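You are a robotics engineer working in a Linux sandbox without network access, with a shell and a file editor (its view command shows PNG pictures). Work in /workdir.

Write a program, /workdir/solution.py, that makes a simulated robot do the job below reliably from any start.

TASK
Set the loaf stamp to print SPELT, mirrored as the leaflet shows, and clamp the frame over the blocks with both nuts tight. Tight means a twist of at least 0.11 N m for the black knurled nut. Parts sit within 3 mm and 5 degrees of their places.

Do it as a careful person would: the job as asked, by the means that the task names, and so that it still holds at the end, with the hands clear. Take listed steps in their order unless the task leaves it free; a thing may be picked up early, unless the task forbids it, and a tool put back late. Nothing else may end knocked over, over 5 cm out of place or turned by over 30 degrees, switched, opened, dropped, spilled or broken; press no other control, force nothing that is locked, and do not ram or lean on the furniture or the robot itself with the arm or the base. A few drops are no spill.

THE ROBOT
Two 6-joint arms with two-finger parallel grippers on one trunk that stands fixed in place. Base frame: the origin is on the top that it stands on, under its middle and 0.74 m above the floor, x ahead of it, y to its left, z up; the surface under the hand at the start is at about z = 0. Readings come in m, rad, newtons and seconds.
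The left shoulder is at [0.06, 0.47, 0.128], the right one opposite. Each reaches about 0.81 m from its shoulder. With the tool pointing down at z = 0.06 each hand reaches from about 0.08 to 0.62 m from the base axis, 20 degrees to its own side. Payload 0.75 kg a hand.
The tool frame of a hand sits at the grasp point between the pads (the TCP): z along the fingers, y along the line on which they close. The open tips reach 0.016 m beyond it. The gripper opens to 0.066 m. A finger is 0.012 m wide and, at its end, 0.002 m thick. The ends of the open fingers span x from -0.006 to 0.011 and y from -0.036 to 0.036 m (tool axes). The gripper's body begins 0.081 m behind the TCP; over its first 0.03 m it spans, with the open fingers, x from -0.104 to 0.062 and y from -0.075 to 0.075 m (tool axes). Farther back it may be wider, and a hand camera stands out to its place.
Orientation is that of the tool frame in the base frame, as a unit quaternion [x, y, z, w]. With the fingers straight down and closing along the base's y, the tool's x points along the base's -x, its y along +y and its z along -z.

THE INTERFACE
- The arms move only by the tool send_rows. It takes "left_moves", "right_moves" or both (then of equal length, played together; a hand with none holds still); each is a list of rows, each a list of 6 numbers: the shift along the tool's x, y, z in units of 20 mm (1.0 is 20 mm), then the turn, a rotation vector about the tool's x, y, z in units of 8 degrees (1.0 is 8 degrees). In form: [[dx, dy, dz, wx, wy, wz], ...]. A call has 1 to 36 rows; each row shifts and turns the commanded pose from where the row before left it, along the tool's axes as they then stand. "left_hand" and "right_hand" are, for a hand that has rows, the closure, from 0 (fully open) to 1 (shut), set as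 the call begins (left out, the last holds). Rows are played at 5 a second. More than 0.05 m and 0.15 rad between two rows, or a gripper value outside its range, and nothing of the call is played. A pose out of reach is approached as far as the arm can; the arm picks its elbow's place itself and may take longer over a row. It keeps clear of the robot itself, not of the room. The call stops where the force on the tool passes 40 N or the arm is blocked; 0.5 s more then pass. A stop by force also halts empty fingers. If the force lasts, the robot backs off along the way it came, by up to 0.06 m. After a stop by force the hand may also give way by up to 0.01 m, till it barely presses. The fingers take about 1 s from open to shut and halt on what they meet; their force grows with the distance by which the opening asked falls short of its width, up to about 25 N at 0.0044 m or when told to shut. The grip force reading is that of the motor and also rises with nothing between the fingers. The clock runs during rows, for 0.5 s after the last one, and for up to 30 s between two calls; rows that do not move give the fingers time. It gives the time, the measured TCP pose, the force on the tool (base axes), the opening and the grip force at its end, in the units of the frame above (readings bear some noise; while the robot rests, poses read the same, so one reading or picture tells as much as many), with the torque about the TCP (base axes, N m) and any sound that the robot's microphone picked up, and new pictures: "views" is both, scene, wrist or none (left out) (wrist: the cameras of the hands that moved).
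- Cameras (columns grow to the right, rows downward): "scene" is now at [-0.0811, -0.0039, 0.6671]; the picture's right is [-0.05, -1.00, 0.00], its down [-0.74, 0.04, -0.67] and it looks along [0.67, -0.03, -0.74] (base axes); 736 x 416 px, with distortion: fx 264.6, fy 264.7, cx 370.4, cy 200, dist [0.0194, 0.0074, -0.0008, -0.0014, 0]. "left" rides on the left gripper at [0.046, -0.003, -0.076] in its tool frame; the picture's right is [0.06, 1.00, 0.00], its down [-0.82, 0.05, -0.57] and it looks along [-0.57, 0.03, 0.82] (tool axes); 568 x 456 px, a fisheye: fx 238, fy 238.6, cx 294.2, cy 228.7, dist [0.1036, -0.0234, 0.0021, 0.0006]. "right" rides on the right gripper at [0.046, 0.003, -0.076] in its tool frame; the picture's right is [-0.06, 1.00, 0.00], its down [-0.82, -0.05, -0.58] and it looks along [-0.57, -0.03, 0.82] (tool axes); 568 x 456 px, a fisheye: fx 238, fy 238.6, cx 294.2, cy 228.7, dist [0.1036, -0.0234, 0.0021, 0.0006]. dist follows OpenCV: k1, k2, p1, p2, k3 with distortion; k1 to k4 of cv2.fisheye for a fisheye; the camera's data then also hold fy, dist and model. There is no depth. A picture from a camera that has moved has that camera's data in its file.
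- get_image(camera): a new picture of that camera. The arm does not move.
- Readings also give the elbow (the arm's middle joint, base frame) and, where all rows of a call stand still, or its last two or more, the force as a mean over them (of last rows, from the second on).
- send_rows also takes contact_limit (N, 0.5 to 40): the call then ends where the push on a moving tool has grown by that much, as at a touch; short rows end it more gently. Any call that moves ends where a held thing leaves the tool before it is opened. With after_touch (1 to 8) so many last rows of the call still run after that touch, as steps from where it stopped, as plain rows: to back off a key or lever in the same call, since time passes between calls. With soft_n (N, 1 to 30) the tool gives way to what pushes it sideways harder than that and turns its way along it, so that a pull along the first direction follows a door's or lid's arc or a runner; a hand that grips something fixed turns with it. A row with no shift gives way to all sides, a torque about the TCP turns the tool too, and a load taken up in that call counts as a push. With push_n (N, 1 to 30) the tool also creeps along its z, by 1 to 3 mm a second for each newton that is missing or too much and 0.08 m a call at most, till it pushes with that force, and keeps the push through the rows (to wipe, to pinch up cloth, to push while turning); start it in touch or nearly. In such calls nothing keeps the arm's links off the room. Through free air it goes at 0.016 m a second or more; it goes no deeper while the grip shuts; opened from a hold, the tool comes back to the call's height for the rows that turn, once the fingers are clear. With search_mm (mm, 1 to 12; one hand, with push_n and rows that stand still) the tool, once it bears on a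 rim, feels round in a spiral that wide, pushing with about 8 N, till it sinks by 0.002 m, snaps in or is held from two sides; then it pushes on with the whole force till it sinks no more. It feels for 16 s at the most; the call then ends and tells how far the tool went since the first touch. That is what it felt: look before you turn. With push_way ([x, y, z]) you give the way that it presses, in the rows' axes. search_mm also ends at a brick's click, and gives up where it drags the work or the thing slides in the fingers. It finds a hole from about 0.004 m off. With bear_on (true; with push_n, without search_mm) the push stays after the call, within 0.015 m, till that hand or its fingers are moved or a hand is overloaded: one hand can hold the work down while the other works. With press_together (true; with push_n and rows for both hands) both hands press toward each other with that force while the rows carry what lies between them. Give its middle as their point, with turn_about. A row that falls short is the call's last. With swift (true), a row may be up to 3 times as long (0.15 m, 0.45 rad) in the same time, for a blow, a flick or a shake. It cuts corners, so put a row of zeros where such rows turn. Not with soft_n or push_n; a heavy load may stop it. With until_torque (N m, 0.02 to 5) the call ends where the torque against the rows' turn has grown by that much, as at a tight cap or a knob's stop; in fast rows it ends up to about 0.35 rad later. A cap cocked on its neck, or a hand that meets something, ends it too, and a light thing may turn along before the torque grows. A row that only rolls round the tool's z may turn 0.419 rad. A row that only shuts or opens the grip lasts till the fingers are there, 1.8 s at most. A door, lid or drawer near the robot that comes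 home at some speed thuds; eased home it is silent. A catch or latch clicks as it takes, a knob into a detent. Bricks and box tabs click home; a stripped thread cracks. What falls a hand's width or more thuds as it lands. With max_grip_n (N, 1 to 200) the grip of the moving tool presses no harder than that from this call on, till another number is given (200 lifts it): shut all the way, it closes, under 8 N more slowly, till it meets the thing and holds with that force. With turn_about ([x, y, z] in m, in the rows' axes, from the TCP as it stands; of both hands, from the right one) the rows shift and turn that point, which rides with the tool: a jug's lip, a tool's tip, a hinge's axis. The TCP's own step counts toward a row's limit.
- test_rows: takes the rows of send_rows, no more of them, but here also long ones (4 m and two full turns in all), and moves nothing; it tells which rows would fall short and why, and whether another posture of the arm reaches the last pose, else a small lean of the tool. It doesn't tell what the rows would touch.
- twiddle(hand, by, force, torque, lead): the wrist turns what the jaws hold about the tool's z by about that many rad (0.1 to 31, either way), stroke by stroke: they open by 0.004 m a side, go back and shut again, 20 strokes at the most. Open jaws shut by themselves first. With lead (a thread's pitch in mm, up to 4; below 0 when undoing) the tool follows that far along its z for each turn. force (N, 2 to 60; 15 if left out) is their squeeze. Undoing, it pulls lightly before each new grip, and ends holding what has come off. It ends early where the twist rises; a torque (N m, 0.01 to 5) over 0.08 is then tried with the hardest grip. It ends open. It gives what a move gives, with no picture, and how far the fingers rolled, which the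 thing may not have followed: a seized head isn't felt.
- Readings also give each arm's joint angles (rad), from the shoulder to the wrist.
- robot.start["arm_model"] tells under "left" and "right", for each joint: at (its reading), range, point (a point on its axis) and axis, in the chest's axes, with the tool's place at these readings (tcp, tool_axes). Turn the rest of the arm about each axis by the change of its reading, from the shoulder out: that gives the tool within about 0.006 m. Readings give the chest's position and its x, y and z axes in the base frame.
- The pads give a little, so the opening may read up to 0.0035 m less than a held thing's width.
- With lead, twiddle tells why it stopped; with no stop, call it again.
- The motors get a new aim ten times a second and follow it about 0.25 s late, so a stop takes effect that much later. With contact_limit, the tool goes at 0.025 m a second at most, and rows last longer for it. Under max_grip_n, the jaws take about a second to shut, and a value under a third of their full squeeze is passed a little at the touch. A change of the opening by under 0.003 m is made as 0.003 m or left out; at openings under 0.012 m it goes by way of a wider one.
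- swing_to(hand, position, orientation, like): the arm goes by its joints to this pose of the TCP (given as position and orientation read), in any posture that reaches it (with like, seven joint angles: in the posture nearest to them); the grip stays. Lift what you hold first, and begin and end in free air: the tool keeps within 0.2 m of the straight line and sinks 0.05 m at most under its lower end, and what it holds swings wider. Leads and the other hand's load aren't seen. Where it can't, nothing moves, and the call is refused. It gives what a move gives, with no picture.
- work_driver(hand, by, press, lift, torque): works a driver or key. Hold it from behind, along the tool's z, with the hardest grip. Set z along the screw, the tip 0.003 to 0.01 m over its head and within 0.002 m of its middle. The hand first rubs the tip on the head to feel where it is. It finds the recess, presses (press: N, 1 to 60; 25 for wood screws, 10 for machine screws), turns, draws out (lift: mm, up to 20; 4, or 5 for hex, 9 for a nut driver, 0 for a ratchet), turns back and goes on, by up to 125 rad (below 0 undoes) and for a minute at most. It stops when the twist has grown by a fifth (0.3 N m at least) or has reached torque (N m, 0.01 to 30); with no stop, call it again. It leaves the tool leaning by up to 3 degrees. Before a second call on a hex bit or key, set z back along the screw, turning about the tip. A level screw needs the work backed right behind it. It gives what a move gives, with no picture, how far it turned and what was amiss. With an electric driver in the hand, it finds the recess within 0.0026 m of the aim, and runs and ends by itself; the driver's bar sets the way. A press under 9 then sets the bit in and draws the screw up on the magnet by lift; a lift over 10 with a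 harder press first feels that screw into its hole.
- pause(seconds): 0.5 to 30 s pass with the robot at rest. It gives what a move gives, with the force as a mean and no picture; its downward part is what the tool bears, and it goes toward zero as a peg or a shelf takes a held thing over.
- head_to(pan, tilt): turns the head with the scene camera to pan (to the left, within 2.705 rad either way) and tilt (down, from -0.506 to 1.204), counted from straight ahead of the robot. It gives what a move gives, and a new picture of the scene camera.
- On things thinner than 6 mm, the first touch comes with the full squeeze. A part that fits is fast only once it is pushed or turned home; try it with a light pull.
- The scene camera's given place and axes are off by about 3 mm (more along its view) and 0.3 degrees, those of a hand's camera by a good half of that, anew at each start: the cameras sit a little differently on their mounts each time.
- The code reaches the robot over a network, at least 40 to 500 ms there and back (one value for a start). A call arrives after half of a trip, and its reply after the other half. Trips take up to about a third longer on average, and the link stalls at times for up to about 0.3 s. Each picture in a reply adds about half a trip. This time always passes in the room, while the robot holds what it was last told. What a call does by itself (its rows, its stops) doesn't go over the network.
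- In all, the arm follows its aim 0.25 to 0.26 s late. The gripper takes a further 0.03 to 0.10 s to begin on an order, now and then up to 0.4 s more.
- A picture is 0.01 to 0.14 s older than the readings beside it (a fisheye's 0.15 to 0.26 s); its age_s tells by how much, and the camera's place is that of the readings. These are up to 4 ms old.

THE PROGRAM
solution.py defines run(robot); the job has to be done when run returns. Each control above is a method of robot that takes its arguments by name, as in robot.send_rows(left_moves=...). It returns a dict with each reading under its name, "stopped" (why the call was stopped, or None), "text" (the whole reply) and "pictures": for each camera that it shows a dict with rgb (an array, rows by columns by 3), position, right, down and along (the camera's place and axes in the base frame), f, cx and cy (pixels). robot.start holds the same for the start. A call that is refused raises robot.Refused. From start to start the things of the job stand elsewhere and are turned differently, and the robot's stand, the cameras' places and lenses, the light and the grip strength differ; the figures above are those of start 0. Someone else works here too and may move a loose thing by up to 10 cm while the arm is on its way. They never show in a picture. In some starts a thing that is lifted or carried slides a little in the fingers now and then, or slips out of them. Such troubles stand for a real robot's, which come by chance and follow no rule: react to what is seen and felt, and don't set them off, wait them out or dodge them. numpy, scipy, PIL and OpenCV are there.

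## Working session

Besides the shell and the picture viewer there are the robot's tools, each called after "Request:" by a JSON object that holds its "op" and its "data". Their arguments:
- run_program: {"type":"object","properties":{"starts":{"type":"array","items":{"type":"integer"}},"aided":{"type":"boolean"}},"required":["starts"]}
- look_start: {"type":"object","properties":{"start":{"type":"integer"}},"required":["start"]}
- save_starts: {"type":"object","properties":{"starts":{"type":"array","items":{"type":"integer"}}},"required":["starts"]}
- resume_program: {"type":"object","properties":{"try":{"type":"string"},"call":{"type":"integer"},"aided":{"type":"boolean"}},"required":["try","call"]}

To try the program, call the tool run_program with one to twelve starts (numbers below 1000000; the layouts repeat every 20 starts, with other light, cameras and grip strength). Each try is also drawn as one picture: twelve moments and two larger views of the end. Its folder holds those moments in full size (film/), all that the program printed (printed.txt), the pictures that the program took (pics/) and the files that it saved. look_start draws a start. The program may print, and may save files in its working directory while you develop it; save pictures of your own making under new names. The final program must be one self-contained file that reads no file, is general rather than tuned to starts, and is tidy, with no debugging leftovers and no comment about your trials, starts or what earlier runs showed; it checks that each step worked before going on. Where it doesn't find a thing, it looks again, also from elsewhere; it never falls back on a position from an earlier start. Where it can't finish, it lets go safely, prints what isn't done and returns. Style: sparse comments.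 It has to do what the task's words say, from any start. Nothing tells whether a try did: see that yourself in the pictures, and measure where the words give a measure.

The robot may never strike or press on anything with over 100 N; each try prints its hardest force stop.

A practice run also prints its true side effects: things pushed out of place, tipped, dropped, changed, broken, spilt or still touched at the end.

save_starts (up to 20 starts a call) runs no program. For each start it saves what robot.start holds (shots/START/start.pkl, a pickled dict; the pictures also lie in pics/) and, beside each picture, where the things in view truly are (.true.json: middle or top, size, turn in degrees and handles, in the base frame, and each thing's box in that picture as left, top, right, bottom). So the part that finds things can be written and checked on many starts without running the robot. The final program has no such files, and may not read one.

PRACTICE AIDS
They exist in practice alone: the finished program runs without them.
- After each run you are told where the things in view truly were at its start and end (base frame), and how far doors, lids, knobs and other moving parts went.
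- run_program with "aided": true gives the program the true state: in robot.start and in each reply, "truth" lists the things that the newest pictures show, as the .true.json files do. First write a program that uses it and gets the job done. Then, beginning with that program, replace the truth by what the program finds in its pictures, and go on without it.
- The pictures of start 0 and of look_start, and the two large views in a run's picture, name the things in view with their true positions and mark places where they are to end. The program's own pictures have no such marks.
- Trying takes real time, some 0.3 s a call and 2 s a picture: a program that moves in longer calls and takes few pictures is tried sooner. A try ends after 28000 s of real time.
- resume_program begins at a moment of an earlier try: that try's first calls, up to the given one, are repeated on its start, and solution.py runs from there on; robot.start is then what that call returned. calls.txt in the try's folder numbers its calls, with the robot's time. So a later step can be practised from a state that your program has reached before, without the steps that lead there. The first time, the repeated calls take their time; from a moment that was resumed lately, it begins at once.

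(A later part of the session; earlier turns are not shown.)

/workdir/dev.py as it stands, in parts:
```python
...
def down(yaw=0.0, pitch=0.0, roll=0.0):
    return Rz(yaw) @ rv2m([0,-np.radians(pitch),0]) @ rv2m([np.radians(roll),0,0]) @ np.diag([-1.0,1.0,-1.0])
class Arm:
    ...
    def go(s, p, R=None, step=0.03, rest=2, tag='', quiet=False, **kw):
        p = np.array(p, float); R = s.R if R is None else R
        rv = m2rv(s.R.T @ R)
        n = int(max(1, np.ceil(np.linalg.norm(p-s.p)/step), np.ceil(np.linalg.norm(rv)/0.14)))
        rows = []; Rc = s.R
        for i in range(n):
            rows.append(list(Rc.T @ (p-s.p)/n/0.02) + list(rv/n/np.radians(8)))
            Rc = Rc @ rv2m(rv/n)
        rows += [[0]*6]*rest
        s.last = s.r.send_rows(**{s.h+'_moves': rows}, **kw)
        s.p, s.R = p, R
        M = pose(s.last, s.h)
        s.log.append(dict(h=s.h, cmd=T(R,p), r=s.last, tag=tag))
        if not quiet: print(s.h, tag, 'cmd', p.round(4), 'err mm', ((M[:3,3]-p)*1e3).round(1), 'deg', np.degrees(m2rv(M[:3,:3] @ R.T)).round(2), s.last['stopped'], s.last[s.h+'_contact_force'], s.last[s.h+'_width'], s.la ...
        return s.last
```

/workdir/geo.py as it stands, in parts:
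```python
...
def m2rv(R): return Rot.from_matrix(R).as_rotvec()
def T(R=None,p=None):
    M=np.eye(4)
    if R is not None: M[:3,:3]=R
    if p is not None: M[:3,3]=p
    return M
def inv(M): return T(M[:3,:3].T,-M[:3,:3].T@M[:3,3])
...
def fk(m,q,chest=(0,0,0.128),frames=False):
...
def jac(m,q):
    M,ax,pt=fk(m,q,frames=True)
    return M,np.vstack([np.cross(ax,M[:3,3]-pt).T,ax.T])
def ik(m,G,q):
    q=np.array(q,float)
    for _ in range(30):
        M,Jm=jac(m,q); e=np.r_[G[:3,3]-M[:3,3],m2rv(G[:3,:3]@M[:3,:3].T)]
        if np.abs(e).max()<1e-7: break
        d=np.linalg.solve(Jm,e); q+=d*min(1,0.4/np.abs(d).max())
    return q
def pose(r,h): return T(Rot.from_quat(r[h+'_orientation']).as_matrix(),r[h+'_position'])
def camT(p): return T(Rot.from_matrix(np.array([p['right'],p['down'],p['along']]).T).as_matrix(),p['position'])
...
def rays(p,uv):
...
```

```bash
cd /workdir; python3 -c "
from geo import *
np.set_printoptions(precision=3,suppress=True,linewidth=170)
for s in (3,9):
  st,log=pickle.load(open(f'runs/004_start{s}/out.pkl','rb'))
  for i,l in enumerate(log):
    if l['tag'] in('step','fing'): continue
    h=l['h'];r=l['r'];M=pose(r,h)
    ex=[x for x in r['text'].split('\n') if ':' not in x or not (x.startswith(('left_','right_','t:','chest','head','left joints','right joints')))]
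    if s==3 or ex: print(i,h,l['cmd'][:3,3],((M[:3,3]-l['cmd'][:3,3])*1e3).round(1),np.degrees(m2rv(M[:3,:3]@l['cmd'][:3,:3].T)).round(1),r[h+'_contact_force'],[e[:330] for e in ex if not e.startswith('truth')])
" | cut -c1-500
```

```text
0 right [ 0.25 -0.32  0.2 ] [ 0.2  0.8 -0.6] [-0.1  0.2 -0. ] [5.6, 4.6, 3.7] []
1 left [0.365 0.07  0.2  ] [-1.6  0.8  2.7] [ 0.1  0.2 -0.2] [-9.3, 11.3, -5.1] []
2 left [0.365 0.07  0.12 ] [ 0.8 -1.4 -0.3] [ 0.2  0.2 -0.2] [4.0, -6.5, 2.5] []
3 left [0.365 0.15  0.1  ] [ 0.7 -2.1 -9.8] [ 0.9  1.1 -0.1] [8.4, -8.4, 0.3] []
4 left [ 0.365 -0.01   0.1  ] [1.3 2.  2.6] [ 0.   0.1 -0.2] [-10.5, 17.0, -4.3] []
5 left [0.425 0.02  0.13 ] [-47.4 -22.6 -22. ] [  0.1 -15.6   0.3] [-5.2, 7.1, -2.5] ['left hand out of reach, approached as far as the arm can: row 1 (row 1: the arm is stretched; short by 0.007 m and 0.035 rad)']
6 left [0.305 0.07  0.1  ] [-33.2 -21.9 -63.8] [  0.9 -15.3   0.2] [2.8, -10.4, -2.3] []
7 left [0.365 0.07  0.12 ] [-43.5 -21.6 -37.1] [ -0.2 -15.7   0. ] [-5.3, 10.7, -1.4] []
8 left [0.365 0.07  0.14 ] [-46.3 -18.9 -52.9] [  1.2 -15.    0.2] [-1.6, 3.9, -4.1] []
9 left [0.365 0.07  0.09 ] [-33.  -24.8 -31.7] [ -0.8 -15.8   0.1] [1.8, -2.4, 4.3] []
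10 left [ 0.365 -0.01   0.09 ] [-27.3 -15.4 -36.4] [  0.4 -15.8   1.1] [-7.4, 19.1, -0.3] []
11 left [0.365 0.15  0.09 ] [-34.9 -26.6 -44.1] [  0.  -15.1  -0.7] [5.7, -14.7, -0.1] []
12 left [0.365 0.07  0.09 ] [-30.2 -15.9 -36. ] [  0.4 -15.7   0.9] [-6.3, 15.1, 0.1] []
13 left [0.395 0.07  0.11 ] [-42.  -21.1 -27.1] [ -0.3 -15.6   0.1] [-6.7, 10.6, -2.1] []
14 left [0.365 0.07  0.12 ] [-40.6 -21.9 -50.9] [  1.1 -15.    0.1] [6.1, -11.6, -0.1] []
15 left [0.365 0.07  0.14 ] [-47.3 -19.6 -55.1] [  1.8 -14.6  -0.3] [1.2, -1.3, -5.1] []
16 left [0.365 0.07  0.12 ] [-40.8 -23.6 -35.5] [ -0.2 -15.5  -0.2] [1.8, -3.1, 1.7] []
17 left [0.365 0.07  0.09 ] [-33.4 -24.2 -30.1] [ -0.5 -15.8   0.1] [0.9, -3.1, 3.4] []
18 left [0.365 0.15  0.09 ] [-35.8 -30.1 -39.5] [ -0.2 -15.4  -1. ] [5.8, -14.6, 1.3] []
19 left [0.365 0.07  0.2  ] [-62.7 -20.3 -39. ] [  0.  -15.6   0.3] [-3.9, 11.0, -3.8] []
20 left [0.24 0.17 0.09] [-23.3 -27.4 -64.9] [ -0.8 -16.4   0.2] [6.8, -10.3, 10.2] []
28 left [0.36 0.1  0.12] [-43.8 -20.1 -35.9] [  0.  -15.3   0.3] [-5.2, 9.1, -0.9] []
29 left [0.36 0.1  0.09] [-33.8 -23.1 -29.1] [ -0.7 -15.7   0.1] [0.0, -2.9, 4.5] []
86 left [0.3 0.2 0.2] [-58.5 -23.8 -61.2] [  0.2 -15.4  -0.1] [3.7, -8.4, -0.2] []
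87 left [0.25 0.32 0.2 ] [-58.7 -24.1 -70.8] [ -0.5 -15.6  -0.1] [2.7, -7.1, 0.7] []
88 right [0.365 0.07  0.2  ] [-21.4 -80.3   4.7] [ 0.2 -0.2 -0.2] [-1.3, -2.9, 0.8] ['right hand out of reach, approached as far as the arm can: row 12 (row 12: the arm is stretched; short by 0.025 m and 0.0 rad)']
89 right [0.365 0.07  0.12 ] [-24.2 -82.5 -19.9] [-2.5  1.5 -0.2] [0.7, 0.7, -3.6] []
90 right [ 0.365 -0.01   0.1  ] [-25.3 -78.4 -12.8] [-1.5  1.1 -0.1] [7.7, 11.6, 0.5] []
91 right [0.365 0.15  0.1  ] [ -22.6 -115.2   -0.9] [-0.6  0.3 -0.1] [-3.3, -6.0, -0.5] ['right hand out of reach, approached as far as the arm can: row 5 (row 5: the arm is stretched; short by 0.007 m and 0.0 rad)']
92 right [0.425 0.12  0.13 ] [-82.1 -83.1 -31.8] [ -0.4 -20.   -0.1] [1.6, 2.1, 0.4] ['right hand out of reach, approached as far as the arm can: row 1 (row 1: the arm is stretched; short by 0.024 m and 0.105 rad)']
93 right [0.305 0.07  0.1  ] [-57.4 -89.3 -58. ] [  0.6 -21.   -1.2] [1.0, -16.6, 11.7] []
94 right [0.365 0.07  0.12 ] [-79.8 -86.2 -56.2] [ -1.1 -19.6   0.4] [-2.5, -7.0, -3.3] []
95 right [0.365 0.07  0.14 ] [-83.1 -87.9 -67.5] [ -2.4 -19.5   0. ] [0.2, -2.0, -4.9] []
96 right [0.365 0.07  0.09 ] [-67.2 -83.  -39.5] [  0.3 -20.   -0.1] [-0.5, 2.1, 3.7] []
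97 right [0.365 0.15  0.09 ] [-65.1 -86.9 -44.1] [ -0.3 -20.   -0.3] [-4.7, -16.1, 0.0] []
98 right [ 0.365 -0.01   0.09 ] [-71.2 -78.7 -53.2] [ -0.7 -19.5   0. ] [3.4, 10.2, 1.3] []
99 right [0.365 0.07  0.09 ] [-64.1 -89.4 -46.7] [ -0.7 -19.8  -1.1] [-3.9, -16.1, 1.1] []
100 right [0.395 0.07  0.11 ] [-77.6 -85.5 -44.4] [ -1.1 -19.6   0.2] [-3.6, -7.8, -2.2] []
101 right [0.365 0.07  0.12 ] [-76.3 -85.  -63.7] [ -1.8 -19.3   0. ] [3.7, 8.8, -2.1] []
102 right [0.365 0.07  0.14 ] [-83.9 -87.4 -67.5] [ -2.5 -19.2   0.6] [-1.1, -1.9, -5.2] []
103 right [0.365 0.07  0.12 ] [-78.3 -82.7 -48.2] [ -0.3 -19.8   0.2] [1.5, 4.7, 2.4] []
104 right [0.365 0.07  0.09 ] [-67.6 -82.5 -40.3] [  0.3 -20.2   0.2] [0.8, 3.4, 3.0] []
105 right [ 0.365 -0.01   0.09 ] [-67.6 -85.3 -53.8] [ -1.  -19.4   0.2] [2.9, 10.5, -0.7] []
106 right [0.365 0.07  0.2  ] [-104.9  -86.5  -51.4] [ -0.1 -20.   -0.5] [-2.5, -12.4, -2.5] []
107 right [ 0.24 -0.03  0.09] [-49.7 -73.3 -74.2] [  2.8 -21.7   0.3] [10.4, 16.2, 13.8] []
115 right [ 0.25 -0.32  0.2 ] [-95.7 -82.8 -84.3] [ -1.2 -19.   -2.5] [-0.1, 1.4, -1.1] ['the right upper arm leant on something, up to 279 N', 'hardest press of base, trunk or arm so far: 277 N', 'stops so far: 2, the hardest at 40 N', 'stopped in row 13 (right hand): the arm was blocked (upper arm on something outside); the commanded pose is now the measured one']
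5 left [0.425 0.02  0.13 ] [-46.2 -23.5 -21.3] [  0.1 -16.3   0.1] [-4.0, 6.5, 0.6] ['left hand out of reach, approached as far as the arm can: row 1 (row 1: the arm is stretched; short by 0.009 m and 0.052 rad)']
88 right [0.365 0.07  0.2  ] [-22.7 -80.7  -0.7] [-0.7  0.2  0. ] [-2.5, -3.1, -0.5] ['right hand out of reach, approached as far as the arm can: row 12 (row 12: the arm is stretched; short by 0.024 m and 0.0 rad)']
91 right [0.365 0.15  0.1  ] [ -22.4 -115.3   -2.6] [-0.9  0.2  0. ] [-3.4, -7.2, -1.1] ['right hand out of reach, approached as far as the arm can: row 5 (row 5: the arm is stretched; short by 0.007 m and 0.0 rad)']
92 right [0.425 0.12  0.13 ] [-82.8 -84.4 -29. ] [ -0.4 -19.9   0.2] [-3.2, -6.8, -0.5] ['right hand out of reach, approached as far as the arm can: row 1 (row 1: the arm is stretched; short by 0.023 m and 0.105 rad)']
107 right [ 0.24 -0.03  0.09] [-40.  -64.6 -58.3] [  4.8 -23.6   0.2] [-2.1, -6.1, -0.6] ['stops so far: 1, the hardest at 41 N', 'stopped in row 9 (right hand): the force on the tool passed its limit at 41 N (the readings are from after the stop); the commanded pose is now the measured one']
115 right [ 0.25 -0.32  0.2 ] [-78.7 -68.8 -86.9] [  5.3 -23.9   0.2] [3.9, 5.3, 3.0] ['stops so far: 1, the hardest at 41 N']
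```

```bash
cd /workdir
python3 -c "
from geo import *
np.set_printoptions(precision=1,suppress=True,linewidth=170)
st,log=pickle.load(open(f'runs/004_start9/out.pkl','rb'))
m=st['arm_model']['left']
P=np.array(m['point']); print(np.linalg.norm(P[3]-P[1]),np.linalg.norm(P[5]-P[3]),np.linalg.norm(np.array(m['tcp'])-P[5]))
L=[l for l in log if l['tag']=='step']
M0=pose(L[0]['r'],'left');q0=np.array(L[0]['r']['left_joint angles'])[J]
for l in L:
    r=l['r'];M=pose(r,'left');q=np.array(r['left_joint angles'])[J]
    print((l['cmd'][:3,3]-L[0]['cmd'][:3,3])*1e3,(M[:3,3]-M0[:3,3])*1e3,(q-q0)*1e3,r['left_contact_force'])
"
```

```text
0.3058898658014025 0.300029948505145 0.19971146687158456
[0. 0. 0.] [0. 0. 0.] [0. 0. 0. 0. 0. 0.] [-0.4, 0.9, 2.0]
[0. 0. 2.] [-0.1  0.7 -0.3] [0. 0. 0. 0. 3. 0.] [0.2, 2.1, 0.2]
[0. 0. 4.] [-0.3  1.2 -0.4] [0. 0. 0. 0. 5. 0.] [-1.9, 2.0, -0.2]
[0. 0. 6.] [-0.7  2.  -0.4] [ 0.  0.  0.  0. 10.  0.] [-0.8, 1.0, -1.5]
[0. 0. 8.] [-0.9  2.8 -0.6] [ 0.  0.  0.  0. 15.  0.] [-0.6, 2.3, -1.4]
[ 0.  0. 10.] [-2.6  3.1 -0.4] [ 2.  0. -2.  0. 21.  0.] [0.7, 1.0, -1.9]
[ 0.  0. 12.] [-2.7  3.7 -0.3] [ 2.  0. -2.  2. 26.  0.] [-0.1, 2.0, -2.3]
[ 0.  0. 14.] [-3.8  4.1  0.1] [ 4. -2. -4.  2. 31.  0.] [0.0, 1.5, -4.3]
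[ 0.  0. 16.] [-4.   3.8  0.5] [ 4. -2. -4.  2. 33.  0.] [1.0, 0.4, -3.7]
[ 0.  0. 18.] [-4.9  4.3  0.7] [ 5. -2. -5.  3. 40.  0.] [-0.1, 1.7, -3.2]
[ 0.  0. 20.] [-5.6  4.5  1.5] [ 7. -2. -7.  3. 45.  0.] [0.5, 0.9, -4.7]
[ 0.  0. 22.] [-6.2  4.7  2.1] [ 9. -4. -7.  3. 50.  0.] [0.3, 0.9, -4.8]
[ 0.  0. 20.] [-6.1  4.4  2.6] [ 9. -4. -9.  5. 50.  0.] [1.0, -1.2, -4.2]
[ 0.  0. 18.] [-6.   4.   3.1] [ 9. -4. -9.  5. 48.  0.] [2.1, -2.9, -1.8]
[ 0.  0. 16.] [-5.7  3.2  3.2] [ 9. -6. -9.  5. 45.  0.] [0.5, -1.9, -0.7]
[ 0.  0. 14.] [-5.3  2.3  3.7] [ 9. -6. -9.  5. 40.  0.] [1.3, -3.6, 0.5]
[ 0.  0. 12.] [-4.8  1.9  3.9] [ 7. -6. -9.  3. 36.  0.] [-0.7, -1.3, 0.7]
[ 0.  0. 10.] [-3.5  1.2  3.9] [ 5. -6. -9.  3. 29.  0.] [1.5, -1.7, 1.0]
[0. 0. 8.] [-3.2  0.5  3.7] [ 5. -6. -9.  3. 26.  0.] [0.1, -0.9, 1.9]
[0. 0. 6.] [-2.5 -0.3  3.6] [ 5. -6. -9.  3. 21.  0.] [0.2, -1.8, 2.5]
[0. 0. 4.] [-1.7 -0.3  3.6] [ 4. -6. -7.  2. 17.  0.] [-0.4, -1.4, 2.3]
[0. 0. 2.] [-1.4 -0.8  3.2] [ 4. -6. -7.  2. 12.  0.] [0.9, -2.3, 3.5]
[0. 0. 0.] [-1.2 -1.3  2.4] [ 4. -4. -5.  0.  7.  1.] [0.4, -1.9, 4.4]
[ 0.  0. -2.] [-0.2 -0.7  0.4] [ 0.  0. -4.  0.  1.  1.] [-0.1, -0.6, 4.1]
[ 1.  0. -2.] [-0.2 -0.5  0. ] [ 0.  0. -4.  0.  1.  1.] [0.0, -0.8, 3.8]
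[ 2.  0. -2.] [ 0.5  0.2 -1.2] [-2.  3. -4.  0.  1.  1.] [-2.6, 3.2, 0.4]
[ 3.  0. -2.] [ 1.3  0.5 -1.9] [-3.  5. -4.  0.  0.  0.] [-3.8, 5.0, 0.6]
[ 4.  0. -2.] [ 2.4  0.9 -1.9] [-5.  5. -4.  0.  0. -2.] [-2.9, 5.9, 2.0]
[ 5.  0. -2.] [ 3.2  1.2 -1.7] [-7.  5. -5.  0.  0. -6.] [-5.2, 9.4, -0.7]
[ 6.  0. -2.] [ 4.6  1.1 -1.4] [-10.   7.  -9.   0.   1.  -9.] [-3.9, 6.9, -0.5]
[ 7.  0. -2.] [ 5.5  0.8 -0.8] [-12.   8. -12.   0.   3. -11.] [-4.8, 9.0, 0.8]
[ 8.  0. -2.] [ 6.6  1.5 -0.8] [-14.   8. -12.   0.   3. -13.] [-3.1, 7.8, -0.5]
[ 7.  0. -2.] [ 6.8  1.4 -0.6] [-14.   8. -14.   0.   3. -13.] [-3.8, 6.1, 0.4]
[ 6.  0. -2.] [ 6.9  1.3 -0.6] [-14.   8. -14.   2.   3. -13.] [-2.7, 5.7, 0.3]
[ 5.  0. -2.] [ 6.9  1.2 -0.7] [-14.   8. -14.   2.   3. -13.] [0.6, 1.2, 1.7]
[ 4.  0. -2.] [ 6.4  1.1 -1. ] [-14.  10. -14.   2.   3. -11.] [0.7, -0.4, 1.8]
[ 3.  0. -2.] [ 5.9  0.6 -1.3] [-12.  10. -14.   2.   3.  -9.] [0.9, -1.6, 2.2]
[ 2.  0. -2.] [ 3.7  1.2 -3.2] [-9. 10. -7.  0.  1. -6.] [1.9, -3.9, 2.8]
[ 1.  0. -2.] [ 2.8  1.  -3.7] [-7. 10. -7.  0.  1. -4.] [3.0, -3.0, 2.5]
[ 0.  0. -2.] [ 1.9  1.3 -4.4] [-5. 10. -4.  0.  0.  0.] [2.3, -4.0, 2.0]
[ 0.  1. -2.] [ 1.7  1.4 -4.7] [-5. 10. -4.  0.  0.  0.] [2.4, -2.9, 2.3]
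[ 0.  2. -2.] [ 0.9  2.5 -6.5] [-3. 10.  3.  0. -2.  0.] [2.2, -4.7, 2.0]
[ 0.  3. -2.] [ 0.2  3.1 -8.2] [-3. 10.  9. -2. -7.  0.] [2.7, -5.2, 1.6]
[ 0.  4. -2.] [ 0.1  3.3 -8.3] [-3. 10. 10. -2. -7.  0.] [1.6, -4.3, 1.4]
[ 0.  5. -2.] [-0.3  4.3 -9. ] [-5. 10. 14. -2. -9.  0.] [3.1, -5.8, 0.2]
[ 0.  6. -2.] [  0.2   5.4 -10. ] [-7. 10. 16. -2. -9.  0.] [3.7, -6.6, 1.1]
[ 0.  7. -2.] [ -0.6   7.2 -12. ] [ -7.  10.  23.  -2. -13.   0.] [3.2, -7.5, 0.2]
[ 0.  8. -2.] [ -0.8   8.  -12.6] [ -7.   8.  26.  -2. -14.   0.] [3.2, -8.1, -0.4]
[ 0.  7. -2.] [ -0.5   8.4 -12.6] [ -9.   8.  28.  -2. -14.   0.] [1.3, -2.8, -1.7]
[ 0.  6. -2.] [ -0.4   8.3 -12.4] [ -9.   8.  28.  -2. -14.   0.] [-0.9, 0.8, -1.5]
[ 0.  5. -2.] [ -0.4   8.2 -12.1] [ -9.   8.  26.  -2. -14.   0.] [0.0, 0.7, -1.7]
[ 0.  4. -2.] [ -0.3   7.9 -12. ] [ -9.   8.  26.  -2. -14.   0.] [-1.6, 2.8, -2.7]
[ 0.  3. -2.] [  0.3   6.4 -10. ] [ -7.   8.  21.  -2. -13.   0.] [-2.3, 6.3, -1.7]
[ 0.  2. -2.] [ 0.8  5.3 -9.2] [ -7.   8.  17.  -2. -13.   0.] [-3.3, 6.4, -2.4]
[ 0.  1. -2.] [ 0.5  3.9 -8. ] [ -5.   8.  14.  -2. -11.   0.] [-3.4, 7.3, -0.7]
[ 0.  0. -2.] [ 1.2  2.4 -6.3] [-5.  8.  7. -2. -7.  0.] [-2.4, 7.6, -1.7]
```

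```bash
cd /workdir; python3 -c "
from geo import *
np.set_printoptions(precision=2,suppress=True,linewidth=170)
st,log=pickle.load(open(f'runs/004_start9/out.pkl','rb'))
for h in ('left','right'):
  m=st['arm_model'][h]
  A=[];B=[];D=[]
  for l in log:
    r=l['r']
    if h in r['pictures']:
        q=np.array(r[h+'_joint angles'])[J]; C=camT(r['pictures'][h]); F=fk(m,q); P=pose(r,h)
        A.append((inv(F)@C)[:3,3]*1e3);B.append((inv(P)@C)[:3,3]*1e3);D.append((inv(P)@F)[:3,3]*1e3)
  print(h,np.mean(A,0),np.std(A,0),np.mean(B,0),np.std(B,0),np.mean(D,0),np.std(D,0))
  print(np.array(m['at'])/(2*np.pi/4096))
print([l['r']['right_position'] for l in log[:20]])
print([l['r']['right_joint angles'] for l in log[:20]])
print([l['r']['right_orientation'] for l in log[:20]])
"
```

```text
left [ 46.62  -2.55 -76.22] [0.36 0.4  0.28] [ 46.6   -2.54 -76.25] [0.31 0.33 0.13] [-0.06  0.01 -0.06] [0.24 0.28 0.26]
[ 578.45  128.34    0.    846.39    0.23 1080.43  577.76]
right [ 46.42   3.06 -75.07] [0.4  0.32 0.35] [ 46.29   3.04 -75.1 ] [0.35 0.21 0.14] [-0.16 -0.02 -0.05] [0.27 0.32 0.36]
[ 570.71   77.14    0.    915.12    0.11 1063.25  573.1 ]
[[0.251, -0.3173, 0.1994], [0.2508, -0.3175, 0.1993], [0.2507, -0.3177, 0.1993], [0.2507, -0.3179, 0.1992], [0.2506, -0.318, 0.1992], [0.2505, -0.3181, 0.1993], [0.2505, -0.3182, 0.1994], [0.2504, -0.3183, 0.1995], [0.2504, -0.3184, 0.1996], [0.2503, -0.3184, 0.1997], [0.2504, -0.3185, 0.1996], [0.2504, -0.3185, 0.1998], [0.2503, -0.3186, 0.1999], [0.2503, -0.3186, 0.1999], [0.2503, -0.3187, 0.2], [0.25, -0.3187, 0.2004], [0.25, -0.3188, 0.2005], [0.25, -0.3188, 0.2006], [0.25, -0.3188, 0.2007], [0.25, -0.3188, 0.2008]]
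[[0.675, -0.361, 0.0, 2.035, -0.002, 1.485, 0.681], [0.675, -0.363, 0.0, 2.037, -0.002, 1.485, 0.681], [0.675, -0.363, 0.0, 2.037, -0.002, 1.485, 0.681], [0.675, -0.365, 0.0, 2.037, -0.002, 1.485, 0.681], [0.675, -0.365, 0.0, 2.039, -0.002, 1.485, 0.681], [0.674, -0.365, 0.0, 2.039, -0.002, 1.485, 0.679], [0.674, -0.367, 0.0, 2.039, -0.002, 1.485, 0.679], [0.674, -0.367, 0.0, 2.039, -0.002, 1.485, 0.679], [0.674, -0.368, 0.0, 2.039, -0.002, 1.485, 0.679], [0.674, -0.368, 0.0, 2.039, -0.002, 1.485, 0.679], [0.674, -0.368, 0.0, 2.039, -0.002, 1.485, 0.679], [0.674, -0.37, 0.0, 2.04, -0.002, 1.485, 0.679], [0.674, -0.37, 0.0, 2.04, -0.002, 1.485, 0.679], [0.674, -0.37, 0.0, 2.04, -0.002, 1.485, 0.679], [0.674, -0.372, 0.0, 2.04, -0.002, 1.485, 0.679], [0.674, -0.372, 0.0, 2.04, -0.002, 1.485, 0.679], [0.674, -0.372, 0.0, 2.04, -0.002, 1.485, 0.679], [0.674, -0.374, 0.0, 2.04, -0.002, 1.485, 0.679], [0.674, -0.374, 0.0, 2.04, -0.002, 1.485, 0.679], [0.674, -0.374, 0.0, 2.04, -0.002, 1.485, 0.679]]
[[0.003, 1.0, -0.006, -0.006], [0.003, 1.0, -0.006, -0.006], [0.003, 1.0, -0.006, -0.005], [0.003, 1.0, -0.006, -0.005], [0.003, 1.0, -0.006, -0.005], [0.003, 1.0, -0.005, -0.005], [0.003, 1.0, -0.005, -0.005], [0.003, 1.0, -0.005, -0.005], [0.003, 1.0, -0.005, -0.004], [0.003, 1.0, -0.005, -0.004], [0.003, 1.0, -0.005, -0.004], [0.003, 1.0, -0.004, -0.004], [0.003, 1.0, -0.004, -0.004], [0.004, 1.0, -0.004, -0.004], [0.004, 1.0, -0.004, -0.004], [0.004, 1.0, -0.004, -0.004], [0.004, 1.0, -0.003, -0.004], [0.003, 1.0, -0.003, -0.003], [0.003, 1.0, -0.003, -0.003], [0.003, 1.0, -0.003, -0.003]]
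```

```bash
cd /workdir; python3 - <<'EOF'
s=open('dev.py').read()
s=s.replace("        rv = m2rv(s.R.T @ R)\n","        w = p - 0.2*R[:,2] - [0.06, 0.47 if s.h=='left' else -0.47, 0.128]\n        if np.linalg.norm(w) > 0.597: print('skip', p); return\n        rv = m2rv(s.R.T @ R)\n")
s=s.replace("        s.log.append(","        if s.last['stopped'] or 'out of reach' in s.last['text']: raise RuntimeError(s.last['text'])\n        s.log.append(")
open('dev.py','w').write(s)
EOF
cat > solution.py <<'EOF'
import sys; sys.path.insert(0,'/workdir')
from dev import *
def run(robot):
    log=[]
    try: work(robot,log)
    finally: pickle.dump((robot.start,log), open('out.pkl', 'wb'))
def work(robot,log):
    L, R = Arm(robot,'left',log), Arm(robot,'right',log)
    rng=np.random.default_rng(0)
    R.go([0.27,-0.27,0.2],quiet=True)
    for A,sg in ((L,1),(R,-1)):
        c=np.array([0.365,0.0,0])
        for (dx,y,z,yaw,pit) in [(0,.08,.16,0,0),(0,.03,.12,0,0),(0,.12,.10,0,0),(0,.0,.10,0,0),(0.05,.16,.13,0,-10),(-0.06,0.0,.10,0,20),(0,0.05,.12,-45,0),
                                  (0,0.05,.14,-90,0),(0,0.05,.09,-90,0),(0,0,.09,-90,0),(0,.15,.09,-90,0),(0,0.05,.09,-90,0),(0.03,0.05,.11,-90,0),(0,0.05,.12,-135,0),(0,0.05,.14,0,0),(0,0.05,.12,45,0),(0,0.03,.09,90,0),(0,0.15,.09,90,0),(0,0.1,.18,0,0)]:
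            A.go(c+[dx,y*sg,z],down(yaw*sg,pit),views='wrist',tag='stock',quiet=True)
        A.go([0.22,0.1*sg,0.09],down(0,-15),quiet=True)
        for cl in (0,0.2,0.4,0.55,0.7,1.0,0):
            r=A.go(A.p,rest=6,views='wrist' if cl else 'wrist',tag='fing',quiet=True,**{A.h+'_hand':cl})
        A.go([0.36,0.1*sg,0.12],down(-90*sg),quiet=True)
        for i in range(30):
            A.go([rng.uniform(.3,.45),sg*rng.uniform(.05,.3),rng.uniform(.1,.16)],down(sg*rng.uniform(-100,0),rng.uniform(-5,5),rng.uniform(-5,5)),tag='rand',quiet=True)
        A.go([0.27,0.27*sg,0.2],down(0),quiet=True)
EOF
```

```text
(no output)
```

Request:
{"op": "run_program", "data": {"starts": [3,9,15], "aided": true}}

```text
start 3: the program ran to its end; ended at 290 s after 119 calls; force stops 0; side effects: none; picture: runs/005_start3/film.png
truly, at the start (base frame, m): walnut stamp stock middle [0.365, 0.07, 0.038], turned -90.0 degrees; letter-p block middle [0.31, 0.27, 0.031], turned -90.0 degrees; wheat-ear block middle [0.398, 0.241, 0.031], turned 85.0 degrees; letter-t block middle [0.404, 0.363, 0.03], turned 76.0 degrees; letter-l block middle [0.31, -0.13, 0.03], turned -88.0 degrees; wheat-ear block middle [0.318, -0.242, 0.031], turned 170.0 degrees; letter-s block middle [0.418, -0.295, 0.031], turned -25.0 degrees; letter-e block middle [0.441, 0.315, 0.03], turned 84.0 degrees; keeper frame middle [0.49, 0.136, 0.016], turned 96.0 degrees; black knurled nut middle [0.363, -0.185, 0.019], turned 114.0 degrees; black knurled nut middle [0.518, -0.273, 0.019], turned -9.0 degrees; letter-y block middle [0.39, -0.13, 0.031], turned -94.0 degrees; loaf stamp board middle [0.37, 0.07, 0.006], turned -90.0 degrees; loaf stamp leaflet middle [0.645, -0.17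, 0.133], turned -90.0 degrees; letter-o block middle [0.31, 0.335, 0.031], turned -93.0 degrees
truly, at the end (base frame, m): walnut stamp stock middle [0.365, 0.07, 0.038], turned -90.0 degrees; letter-p block middle [0.31, 0.27, 0.031], turned -90.0 degrees; wheat-ear block middle [0.398, 0.241, 0.031], turned 85.0 degrees; letter-t block middle [0.404, 0.363, 0.03], turned 76.0 degrees; letter-l block middle [0.31, -0.13, 0.03], turned -88.0 degrees; wheat-ear block middle [0.318, -0.242, 0.031], turned 170.0 degrees; letter-s block middle [0.418, -0.295, 0.031], turned -25.0 degrees; letter-e block middle [0.441, 0.315, 0.03], turned 84.0 degrees; keeper frame middle [0.49, 0.136, 0.016], turned 96.0 degrees; black knurled nut middle [0.363, -0.185, 0.019], turned 114.0 degrees; black knurled nut middle [0.518, -0.273, 0.019], turned -9.0 degrees; letter-o block middle [0.31, 0.335, 0.031], turned -93.0 degrees; letter-y block middle [0.39, -0.13, 0.031], turned -94.0 degrees; loaf stamp board middle [0.37, 0.07, 0.006], turned -90.0 degrees; loaf stamp leaflet middle [0.645, -0.17, 0.133], turned -90.0 degrees

start 9: the program ran to its end; ended at 300 s after 119 calls; force stops 0; side effects: none; picture: runs/005_start9/film.png
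truly, at the start (base frame, m): walnut stamp stock middle [0.365, 0.07, 0.038], turned -90.0 degrees; letter-p block middle [0.31, 0.27, 0.031], turned -90.0 degrees; wheat-ear block middle [0.434, 0.254, 0.031], turned 155.0 degrees; letter-t block middle [0.524, 0.261, 0.03], turned 21.0 degrees; letter-l block middle [0.31, -0.13, 0.03], turned -88.0 degrees; wheat-ear block middle [0.313, -0.286, 0.031], turned -164.0 degrees; letter-s block middle [0.359, -0.262, 0.031], turned -168.0 degrees; letter-e block middle [0.38, 0.393, 0.03], turned -17.0 degrees; keeper frame middle [0.485, 0.04, 0.016], turned -90.0 degrees; black knurled nut middle [0.403, -0.184, 0.019], turned -55.0 degrees; black knurled nut middle [0.514, -0.229, 0.019], turned 148.0 degrees; letter-y block middle [0.39, -0.13, 0.031], turned -94.0 degrees; loaf stamp board middle [0.37, 0.07, 0.006], turned -90.0 degrees; letter-o block middle [0.31, 0.335, 0.031], turned -93.0 degrees; loaf stamp leaflet middle [0.645, -0.17, 0.133], turned -90.0 degrees
truly, at the end (base frame, m): walnut stamp stock middle [0.365, 0.07, 0.038], turned -90.0 degrees; letter-p block middle [0.365, 0.295, 0.031], turned -87.0 degrees; wheat-ear block middle [0.434, 0.254, 0.031], turned 155.0 degrees; letter-t block middle [0.524, 0.261, 0.03], turned 21.0 degrees; letter-l block middle [0.31, -0.13, 0.03], turned -88.0 degrees; wheat-ear block middle [0.313, -0.286, 0.031], turned -164.0 degrees; letter-s block middle [0.359, -0.262, 0.031], turned -168.0 degrees; letter-e block middle [0.38, 0.393, 0.03], turned -17.0 degrees; keeper frame middle [0.485, 0.04, 0.016], turned -90.0 degrees; black knurled nut middle [0.403, -0.184, 0.019], turned -55.0 degrees; black knurled nut middle [0.514, -0.229, 0.019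], turned 148.0 degrees; letter-o block middle [0.31, 0.335, 0.031], turned -93.0 degrees; letter-y block middle [0.39, -0.13, 0.031], turned -94.0 degrees; loaf stamp board middle [0.37, 0.07, 0.006], turned -90.0 degrees; loaf stamp leaflet middle [0.645, -0.17, 0.133], turned -90.0 degrees; napkin middle [0.548, -0.566, 0.026], its own corners [[0.475, -0.494, 0.001], [0.531, -0.617, 0.001], [0.5, -0.658, 0.01], [0.69, -0.5, 0.003]], 23% lying open

start 15: the program ran to its end; ended at 293 s after 119 calls; force stops 0; side effects: none; picture: runs/005_start15/film.png
truly, at the start (base frame, m): walnut stamp stock middle [0.365, -0.03, 0.038], turned -90.0 degrees; letter-p block middle [0.31, 0.17, 0.031], turned -90.0 degrees; wheat-ear block middle [0.489, 0.28, 0.031], turned 61.0 degrees; letter-t block middle [0.421, 0.201, 0.03], turned 67.0 degrees; letter-l block middle [0.31, -0.23, 0.03], turned -88.0 degrees; wheat-ear block middle [0.31, -0.295, 0.031], turned 88.0 degrees; letter-s block middle [0.371, -0.365, 0.031], turned -111.0 degrees; letter-e block middle [0.569, 0.217, 0.012], turned -152.0 degrees; keeper frame middle [0.485, -0.06, 0.016], turned -90.0 degrees; black knurled nut middle [0.391, -0.275, 0.019], turned -3.0 degrees; black knurled nut middle [0.454, -0.339, 0.019], turned 163.0 degrees; dark trug handle middle [0.425, 0.59, 0.008], turned -90.0 degrees; letter-y block middle [0.39, -0.23, 0.031], turned -94.0 degrees; trug middle [0.591, 0.597, 0.065], turned -90.0 degrees; loaf stamp leaflet middle [0.645, -0.27, 0.133], turned -90.0 degrees; loaf stamp board middle [0.37, -0.03, 0.006], turned -90.0 degrees
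truly, at the end (base frame, m): walnut stamp stock middle [0.365, -0.03, 0.038], turned -90.0 degrees; letter-p block middle [0.31, 0.17, 0.031], turned -90.0 degrees; wheat-ear block middle [0.489, 0.28, 0.031], turned 61.0 degrees; letter-t block middle [0.421, 0.201, 0.03], turned 67.0 degrees; letter-l block middle [0.31, -0.23, 0.03], turned -88.0 degrees; wheat-ear block middle [0.31, -0.295, 0.031], turned 88.0 degrees; letter-s block middle [0.371, -0.365, 0.031], turned -111.0 degrees; letter-e block middle [0.569, 0.217, 0.012], turned -152.0 degrees; keeper frame middle [0.485, -0.06, 0.016], turned -90.0 degrees; black knurled nut middle [0.391, -0.275, 0.019], turned -3.0 degrees; black knurled nut middle [0.454, -0.339, 0.019], turned 163.0 degrees; letter-o block middle [0.31, 0.235, 0.031], turned -93.0 degrees; letter-y block middle [0.39, -0.23, 0.031], turned -94.0 degrees; loaf stamp board middle [0.37, -0.03, 0.006], turned -90.0 degrees; loaf stamp leaflet middle [0.645, -0.27, 0.133], turned -90.0 degrees; dark trug handle middle [0.425, 0.59, 0.008], turned -90.0 degrees
```

```bash
cd /workdir; python3 -c "
from geo import *
np.set_printoptions(precision=1,suppress=True,linewidth=170)
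for s in (3,9,15):
  st,log=pickle.load(open(f'runs/005_start{s}/out.pkl','rb'))
  for h in ('left','right'):
    m=st['arm_model'][h]; D=[];E=[];TQ=[];Q=[]
    prev=None
    for l in log:
        if l['h']!=h: continue
        r=l['r'];q=np.array(r[h+'_joint angles'])[J]; qc=ik(m,l['cmd'],q)
        if prev is not None and l['tag']!='fing':
            qe=ik(m,T(Rot.from_matrix([prev[:3,:3],l['cmd'][:3,:3]]).mean([.15,.85]).as_matrix(),prev[:3,3]*.15+.85*l['cmd'][:3,3]),qc)
            M,Jm=jac(m,q)
            D.append(qc-qe);E.append(qc-q);TQ.append(Jm.T@np.r_[r[h+'_contact_force'],r[h+'_ft_torque']]);Q.append(q)
        prev=l['cmd']
    D,E,TQ=np.array(D),np.array(E),np.array(TQ)
    print(s,h)
    for j in range(6):
        p=D[:,j]>0.008;n=D[:,j]<-0.008
        k=np.polyfit(E[:,j],TQ[:,j],1)
        print('  j',j,'plus',p.sum(),'%.1f +- %.1f'%(E[p,j].mean()*1e3,E[p,j].std()*1e3),' minus',n.sum(),'%.1f +- %.1f'%(E[n,j].mean()*1e3,E[n,j].std()*1e3),' kp %.1f off %.2f res %.2f'%(k[0],k[1],np.std(TQ[:,j]-np.polyval(k,E[:,j]))),' tq+ %.2f %.2f tq- %.2f %.2f'%(TQ[p,j].mean(),TQ[p,j].std(),TQ[n,j].mean(),TQ[n,j].std()))
" 2>/dev/null
```

```text
3 left
  j 0 plus 16 3.0 +- 1.8  minus 19 -1.0 +- 2.5  kp -26.6 off -0.02 res 0.29  tq+ -0.23 0.25 tq- 0.04 0.20
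  j 1 plus 25 9.0 +- 4.8  minus 19 -22.4 +- 6.6  kp 33.0 off 0.69 res 1.13  tq+ 1.32 1.05 tq- -0.29 0.26
  j 2 plus 24 8.1 +- 5.2  minus 25 -4.9 +- 7.5  kp -266.5 off 0.82 res 2.42  tq+ -2.98 0.66 tq- 3.73 1.04
  j 3 plus 12 -1.1 +- 4.0  minus 7 -9.1 +- 5.5  kp -0.6 off -0.00 res 0.13  tq+ -0.01 0.14 tq- 0.06 0.14
  j 4 plus 24 0.7 +- 4.9  minus 16 -3.0 +- 3.9  kp 34.1 off 0.33 res 2.28  tq+ 1.51 1.98 tq- -1.72 0.75
  j 5 plus 21 2.3 +- 3.3  minus 23 -3.0 +- 3.5  kp -1.6 off -0.00 res 0.03  tq+ -0.02 0.02 tq- 0.02 0.02
3 right
  j 0 plus 17 1.4 +- 2.5  minus 18 -3.5 +- 2.9  kp -14.1 off -0.12 res 0.28  tq+ -0.23 0.28 tq- 0.04 0.21
  j 1 plus 27 8.3 +- 3.8  minus 18 -25.4 +- 5.8  kp 29.0 off 0.73 res 0.87  tq+ 1.12 0.85 tq- -0.24 0.29
  j 2 plus 22 9.5 +- 3.5  minus 29 -3.6 +- 6.9  kp -270.6 off 1.19 res 2.20  tq+ -2.87 0.70 tq- 3.34 0.95
  j 3 plus 9 2.3 +- 5.9  minus 6 0.7 +- 3.7  kp -9.0 off -0.01 res 0.10  tq+ -0.04 0.13 tq- -0.02 0.11
  j 4 plus 24 -2.0 +- 6.1  minus 14 -6.0 +- 2.6  kp 52.4 off 0.59 res 2.18  tq+ 1.41 2.00 tq- -1.71 0.68
  j 5 plus 21 1.5 +- 3.9  minus 27 -5.0 +- 3.5  kp -3.1 off -0.01 res 0.03  tq+ -0.02 0.03 tq- 0.01 0.02
9 left
  j 0 plus 16 1.0 +- 2.4  minus 19 -1.9 +- 2.8  kp -22.6 off -0.09 res 0.28  tq+ -0.24 0.28 tq- 0.09 0.26
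  j 1 plus 25 9.9 +- 5.4  minus 19 -21.4 +- 7.2  kp 17.1 off 0.44 res 0.95  tq+ 0.87 0.94 tq- -0.15 0.31
  j 2 plus 24 7.8 +- 5.1  minus 25 -1.1 +- 7.8  kp -206.3 off 0.85 res 2.55  tq+ -2.86 0.64 tq- 3.08 1.03
  j 3 plus 12 0.8 +- 4.0  minus 7 -6.4 +- 3.7  kp -13.2 off -0.01 res 0.11  tq+ -0.05 0.12 tq- 0.14 0.09
  j 4 plus 24 -0.1 +- 5.5  minus 16 -5.9 +- 3.9  kp 5.2 off 0.17 res 2.08  tq+ 1.18 1.94 tq- -1.54 0.70
  j 5 plus 21 1.7 +- 4.0  minus 23 -4.5 +- 3.1  kp -2.2 off -0.01 res 0.03  tq+ -0.02 0.02 tq- 0.02 0.02
9 right
  j 0 plus 17 3.2 +- 1.8  minus 18 -1.2 +- 2.7  kp -40.5 off 0.05 res 0.28  tq+ -0.19 0.31 tq- 0.21 0.23
  j 1 plus 27 11.4 +- 4.4  minus 18 -24.1 +- 6.7  kp 29.7 off 0.60 res 0.80  tq+ 1.03 0.80 tq- -0.19 0.34
  j 2 plus 22 6.6 +- 5.9  minus 29 -7.8 +- 7.6  kp -242.0 off 0.10 res 2.15  tq+ -3.02 0.64 tq- 3.21 1.03
  j 3 plus 9 1.2 +- 4.5  minus 6 -3.1 +- 3.2  kp -6.1 off 0.04 res 0.12  tq+ -0.00 0.11 tq- 0.13 0.14
  j 4 plus 24 0.4 +- 5.6  minus 14 -4.8 +- 5.1  kp 133.5 off 0.49 res 2.08  tq+ 1.30 2.00 tq- -1.87 0.73
  j 5 plus 21 4.7 +- 3.7  minus 27 -2.4 +- 3.7  kp -3.9 off 0.00 res 0.03  tq+ -0.03 0.02 tq- 0.02 0.02
15 left
  j 0 plus 16 -3.8 +- 5.5  minus 19 -7.6 +- 2.8  kp -25.8 off -0.10 res 0.29  tq+ -0.19 0.22 tq- 0.24 0.25
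  j 1 plus 25 -4.5 +- 6.6  minus 19 -33.4 +- 9.3  kp 13.5 off 0.59 res 0.85  tq+ 0.81 0.88 tq- -0.02 0.26
  j 2 plus 24 5.9 +- 4.5  minus 25 -4.9 +- 4.8  kp -265.0 off 0.41 res 1.98  tq+ -2.39 0.71 tq- 2.93 0.89
  j 3 plus 12 21.8 +- 2.4  minus 7 15.8 +- 2.1  kp -10.6 off 0.23 res 0.14  tq+ -0.02 0.16 tq- 0.11 0.09
  j 4 plus 24 0.5 +- 3.9  minus 16 -5.2 +- 3.8  kp 55.2 off 0.37 res 1.93  tq+ 1.20 1.78 tq- -1.35 0.76
  j 5 plus 21 -8.4 +- 7.2  minus 23 -14.0 +- 5.5  kp -0.7 off -0.01 res 0.03  tq+ -0.02 0.02 tq- 0.02 0.02
15 right
  j 0 plus 17 0.5 +- 2.0  minus 18 -3.4 +- 2.7  kp -7.3 off 0.02 res 0.30  tq+ -0.10 0.36 tq- 0.09 0.27
  j 1 plus 27 5.2 +- 3.6  minus 18 -29.2 +- 6.0  kp 25.6 off 0.72 res 0.68  tq+ 0.97 0.62 tq- -0.06 0.36
  j 2 plus 22 11.2 +- 4.8  minus 29 -0.6 +- 5.0  kp -298.0 off 1.85 res 1.85  tq+ -2.62 0.59 tq- 2.95 1.18
  j 3 plus 9 9.4 +- 3.3  minus 6 1.2 +- 3.4  kp -4.6 off 0.06 res 0.11  tq+ 0.03 0.10 tq- 0.05 0.10
  j 4 plus 24 -2.8 +- 4.2  minus 14 -10.7 +- 4.3  kp 109.8 off 0.99 res 1.94  tq+ 1.21 1.91 tq- -1.60 0.65
  j 5 plus 21 2.4 +- 3.5  minus 27 -3.9 +- 3.2  kp -2.2 off -0.00 res 0.02  tq+ -0.02 0.02 tq- 0.01 0.02
```

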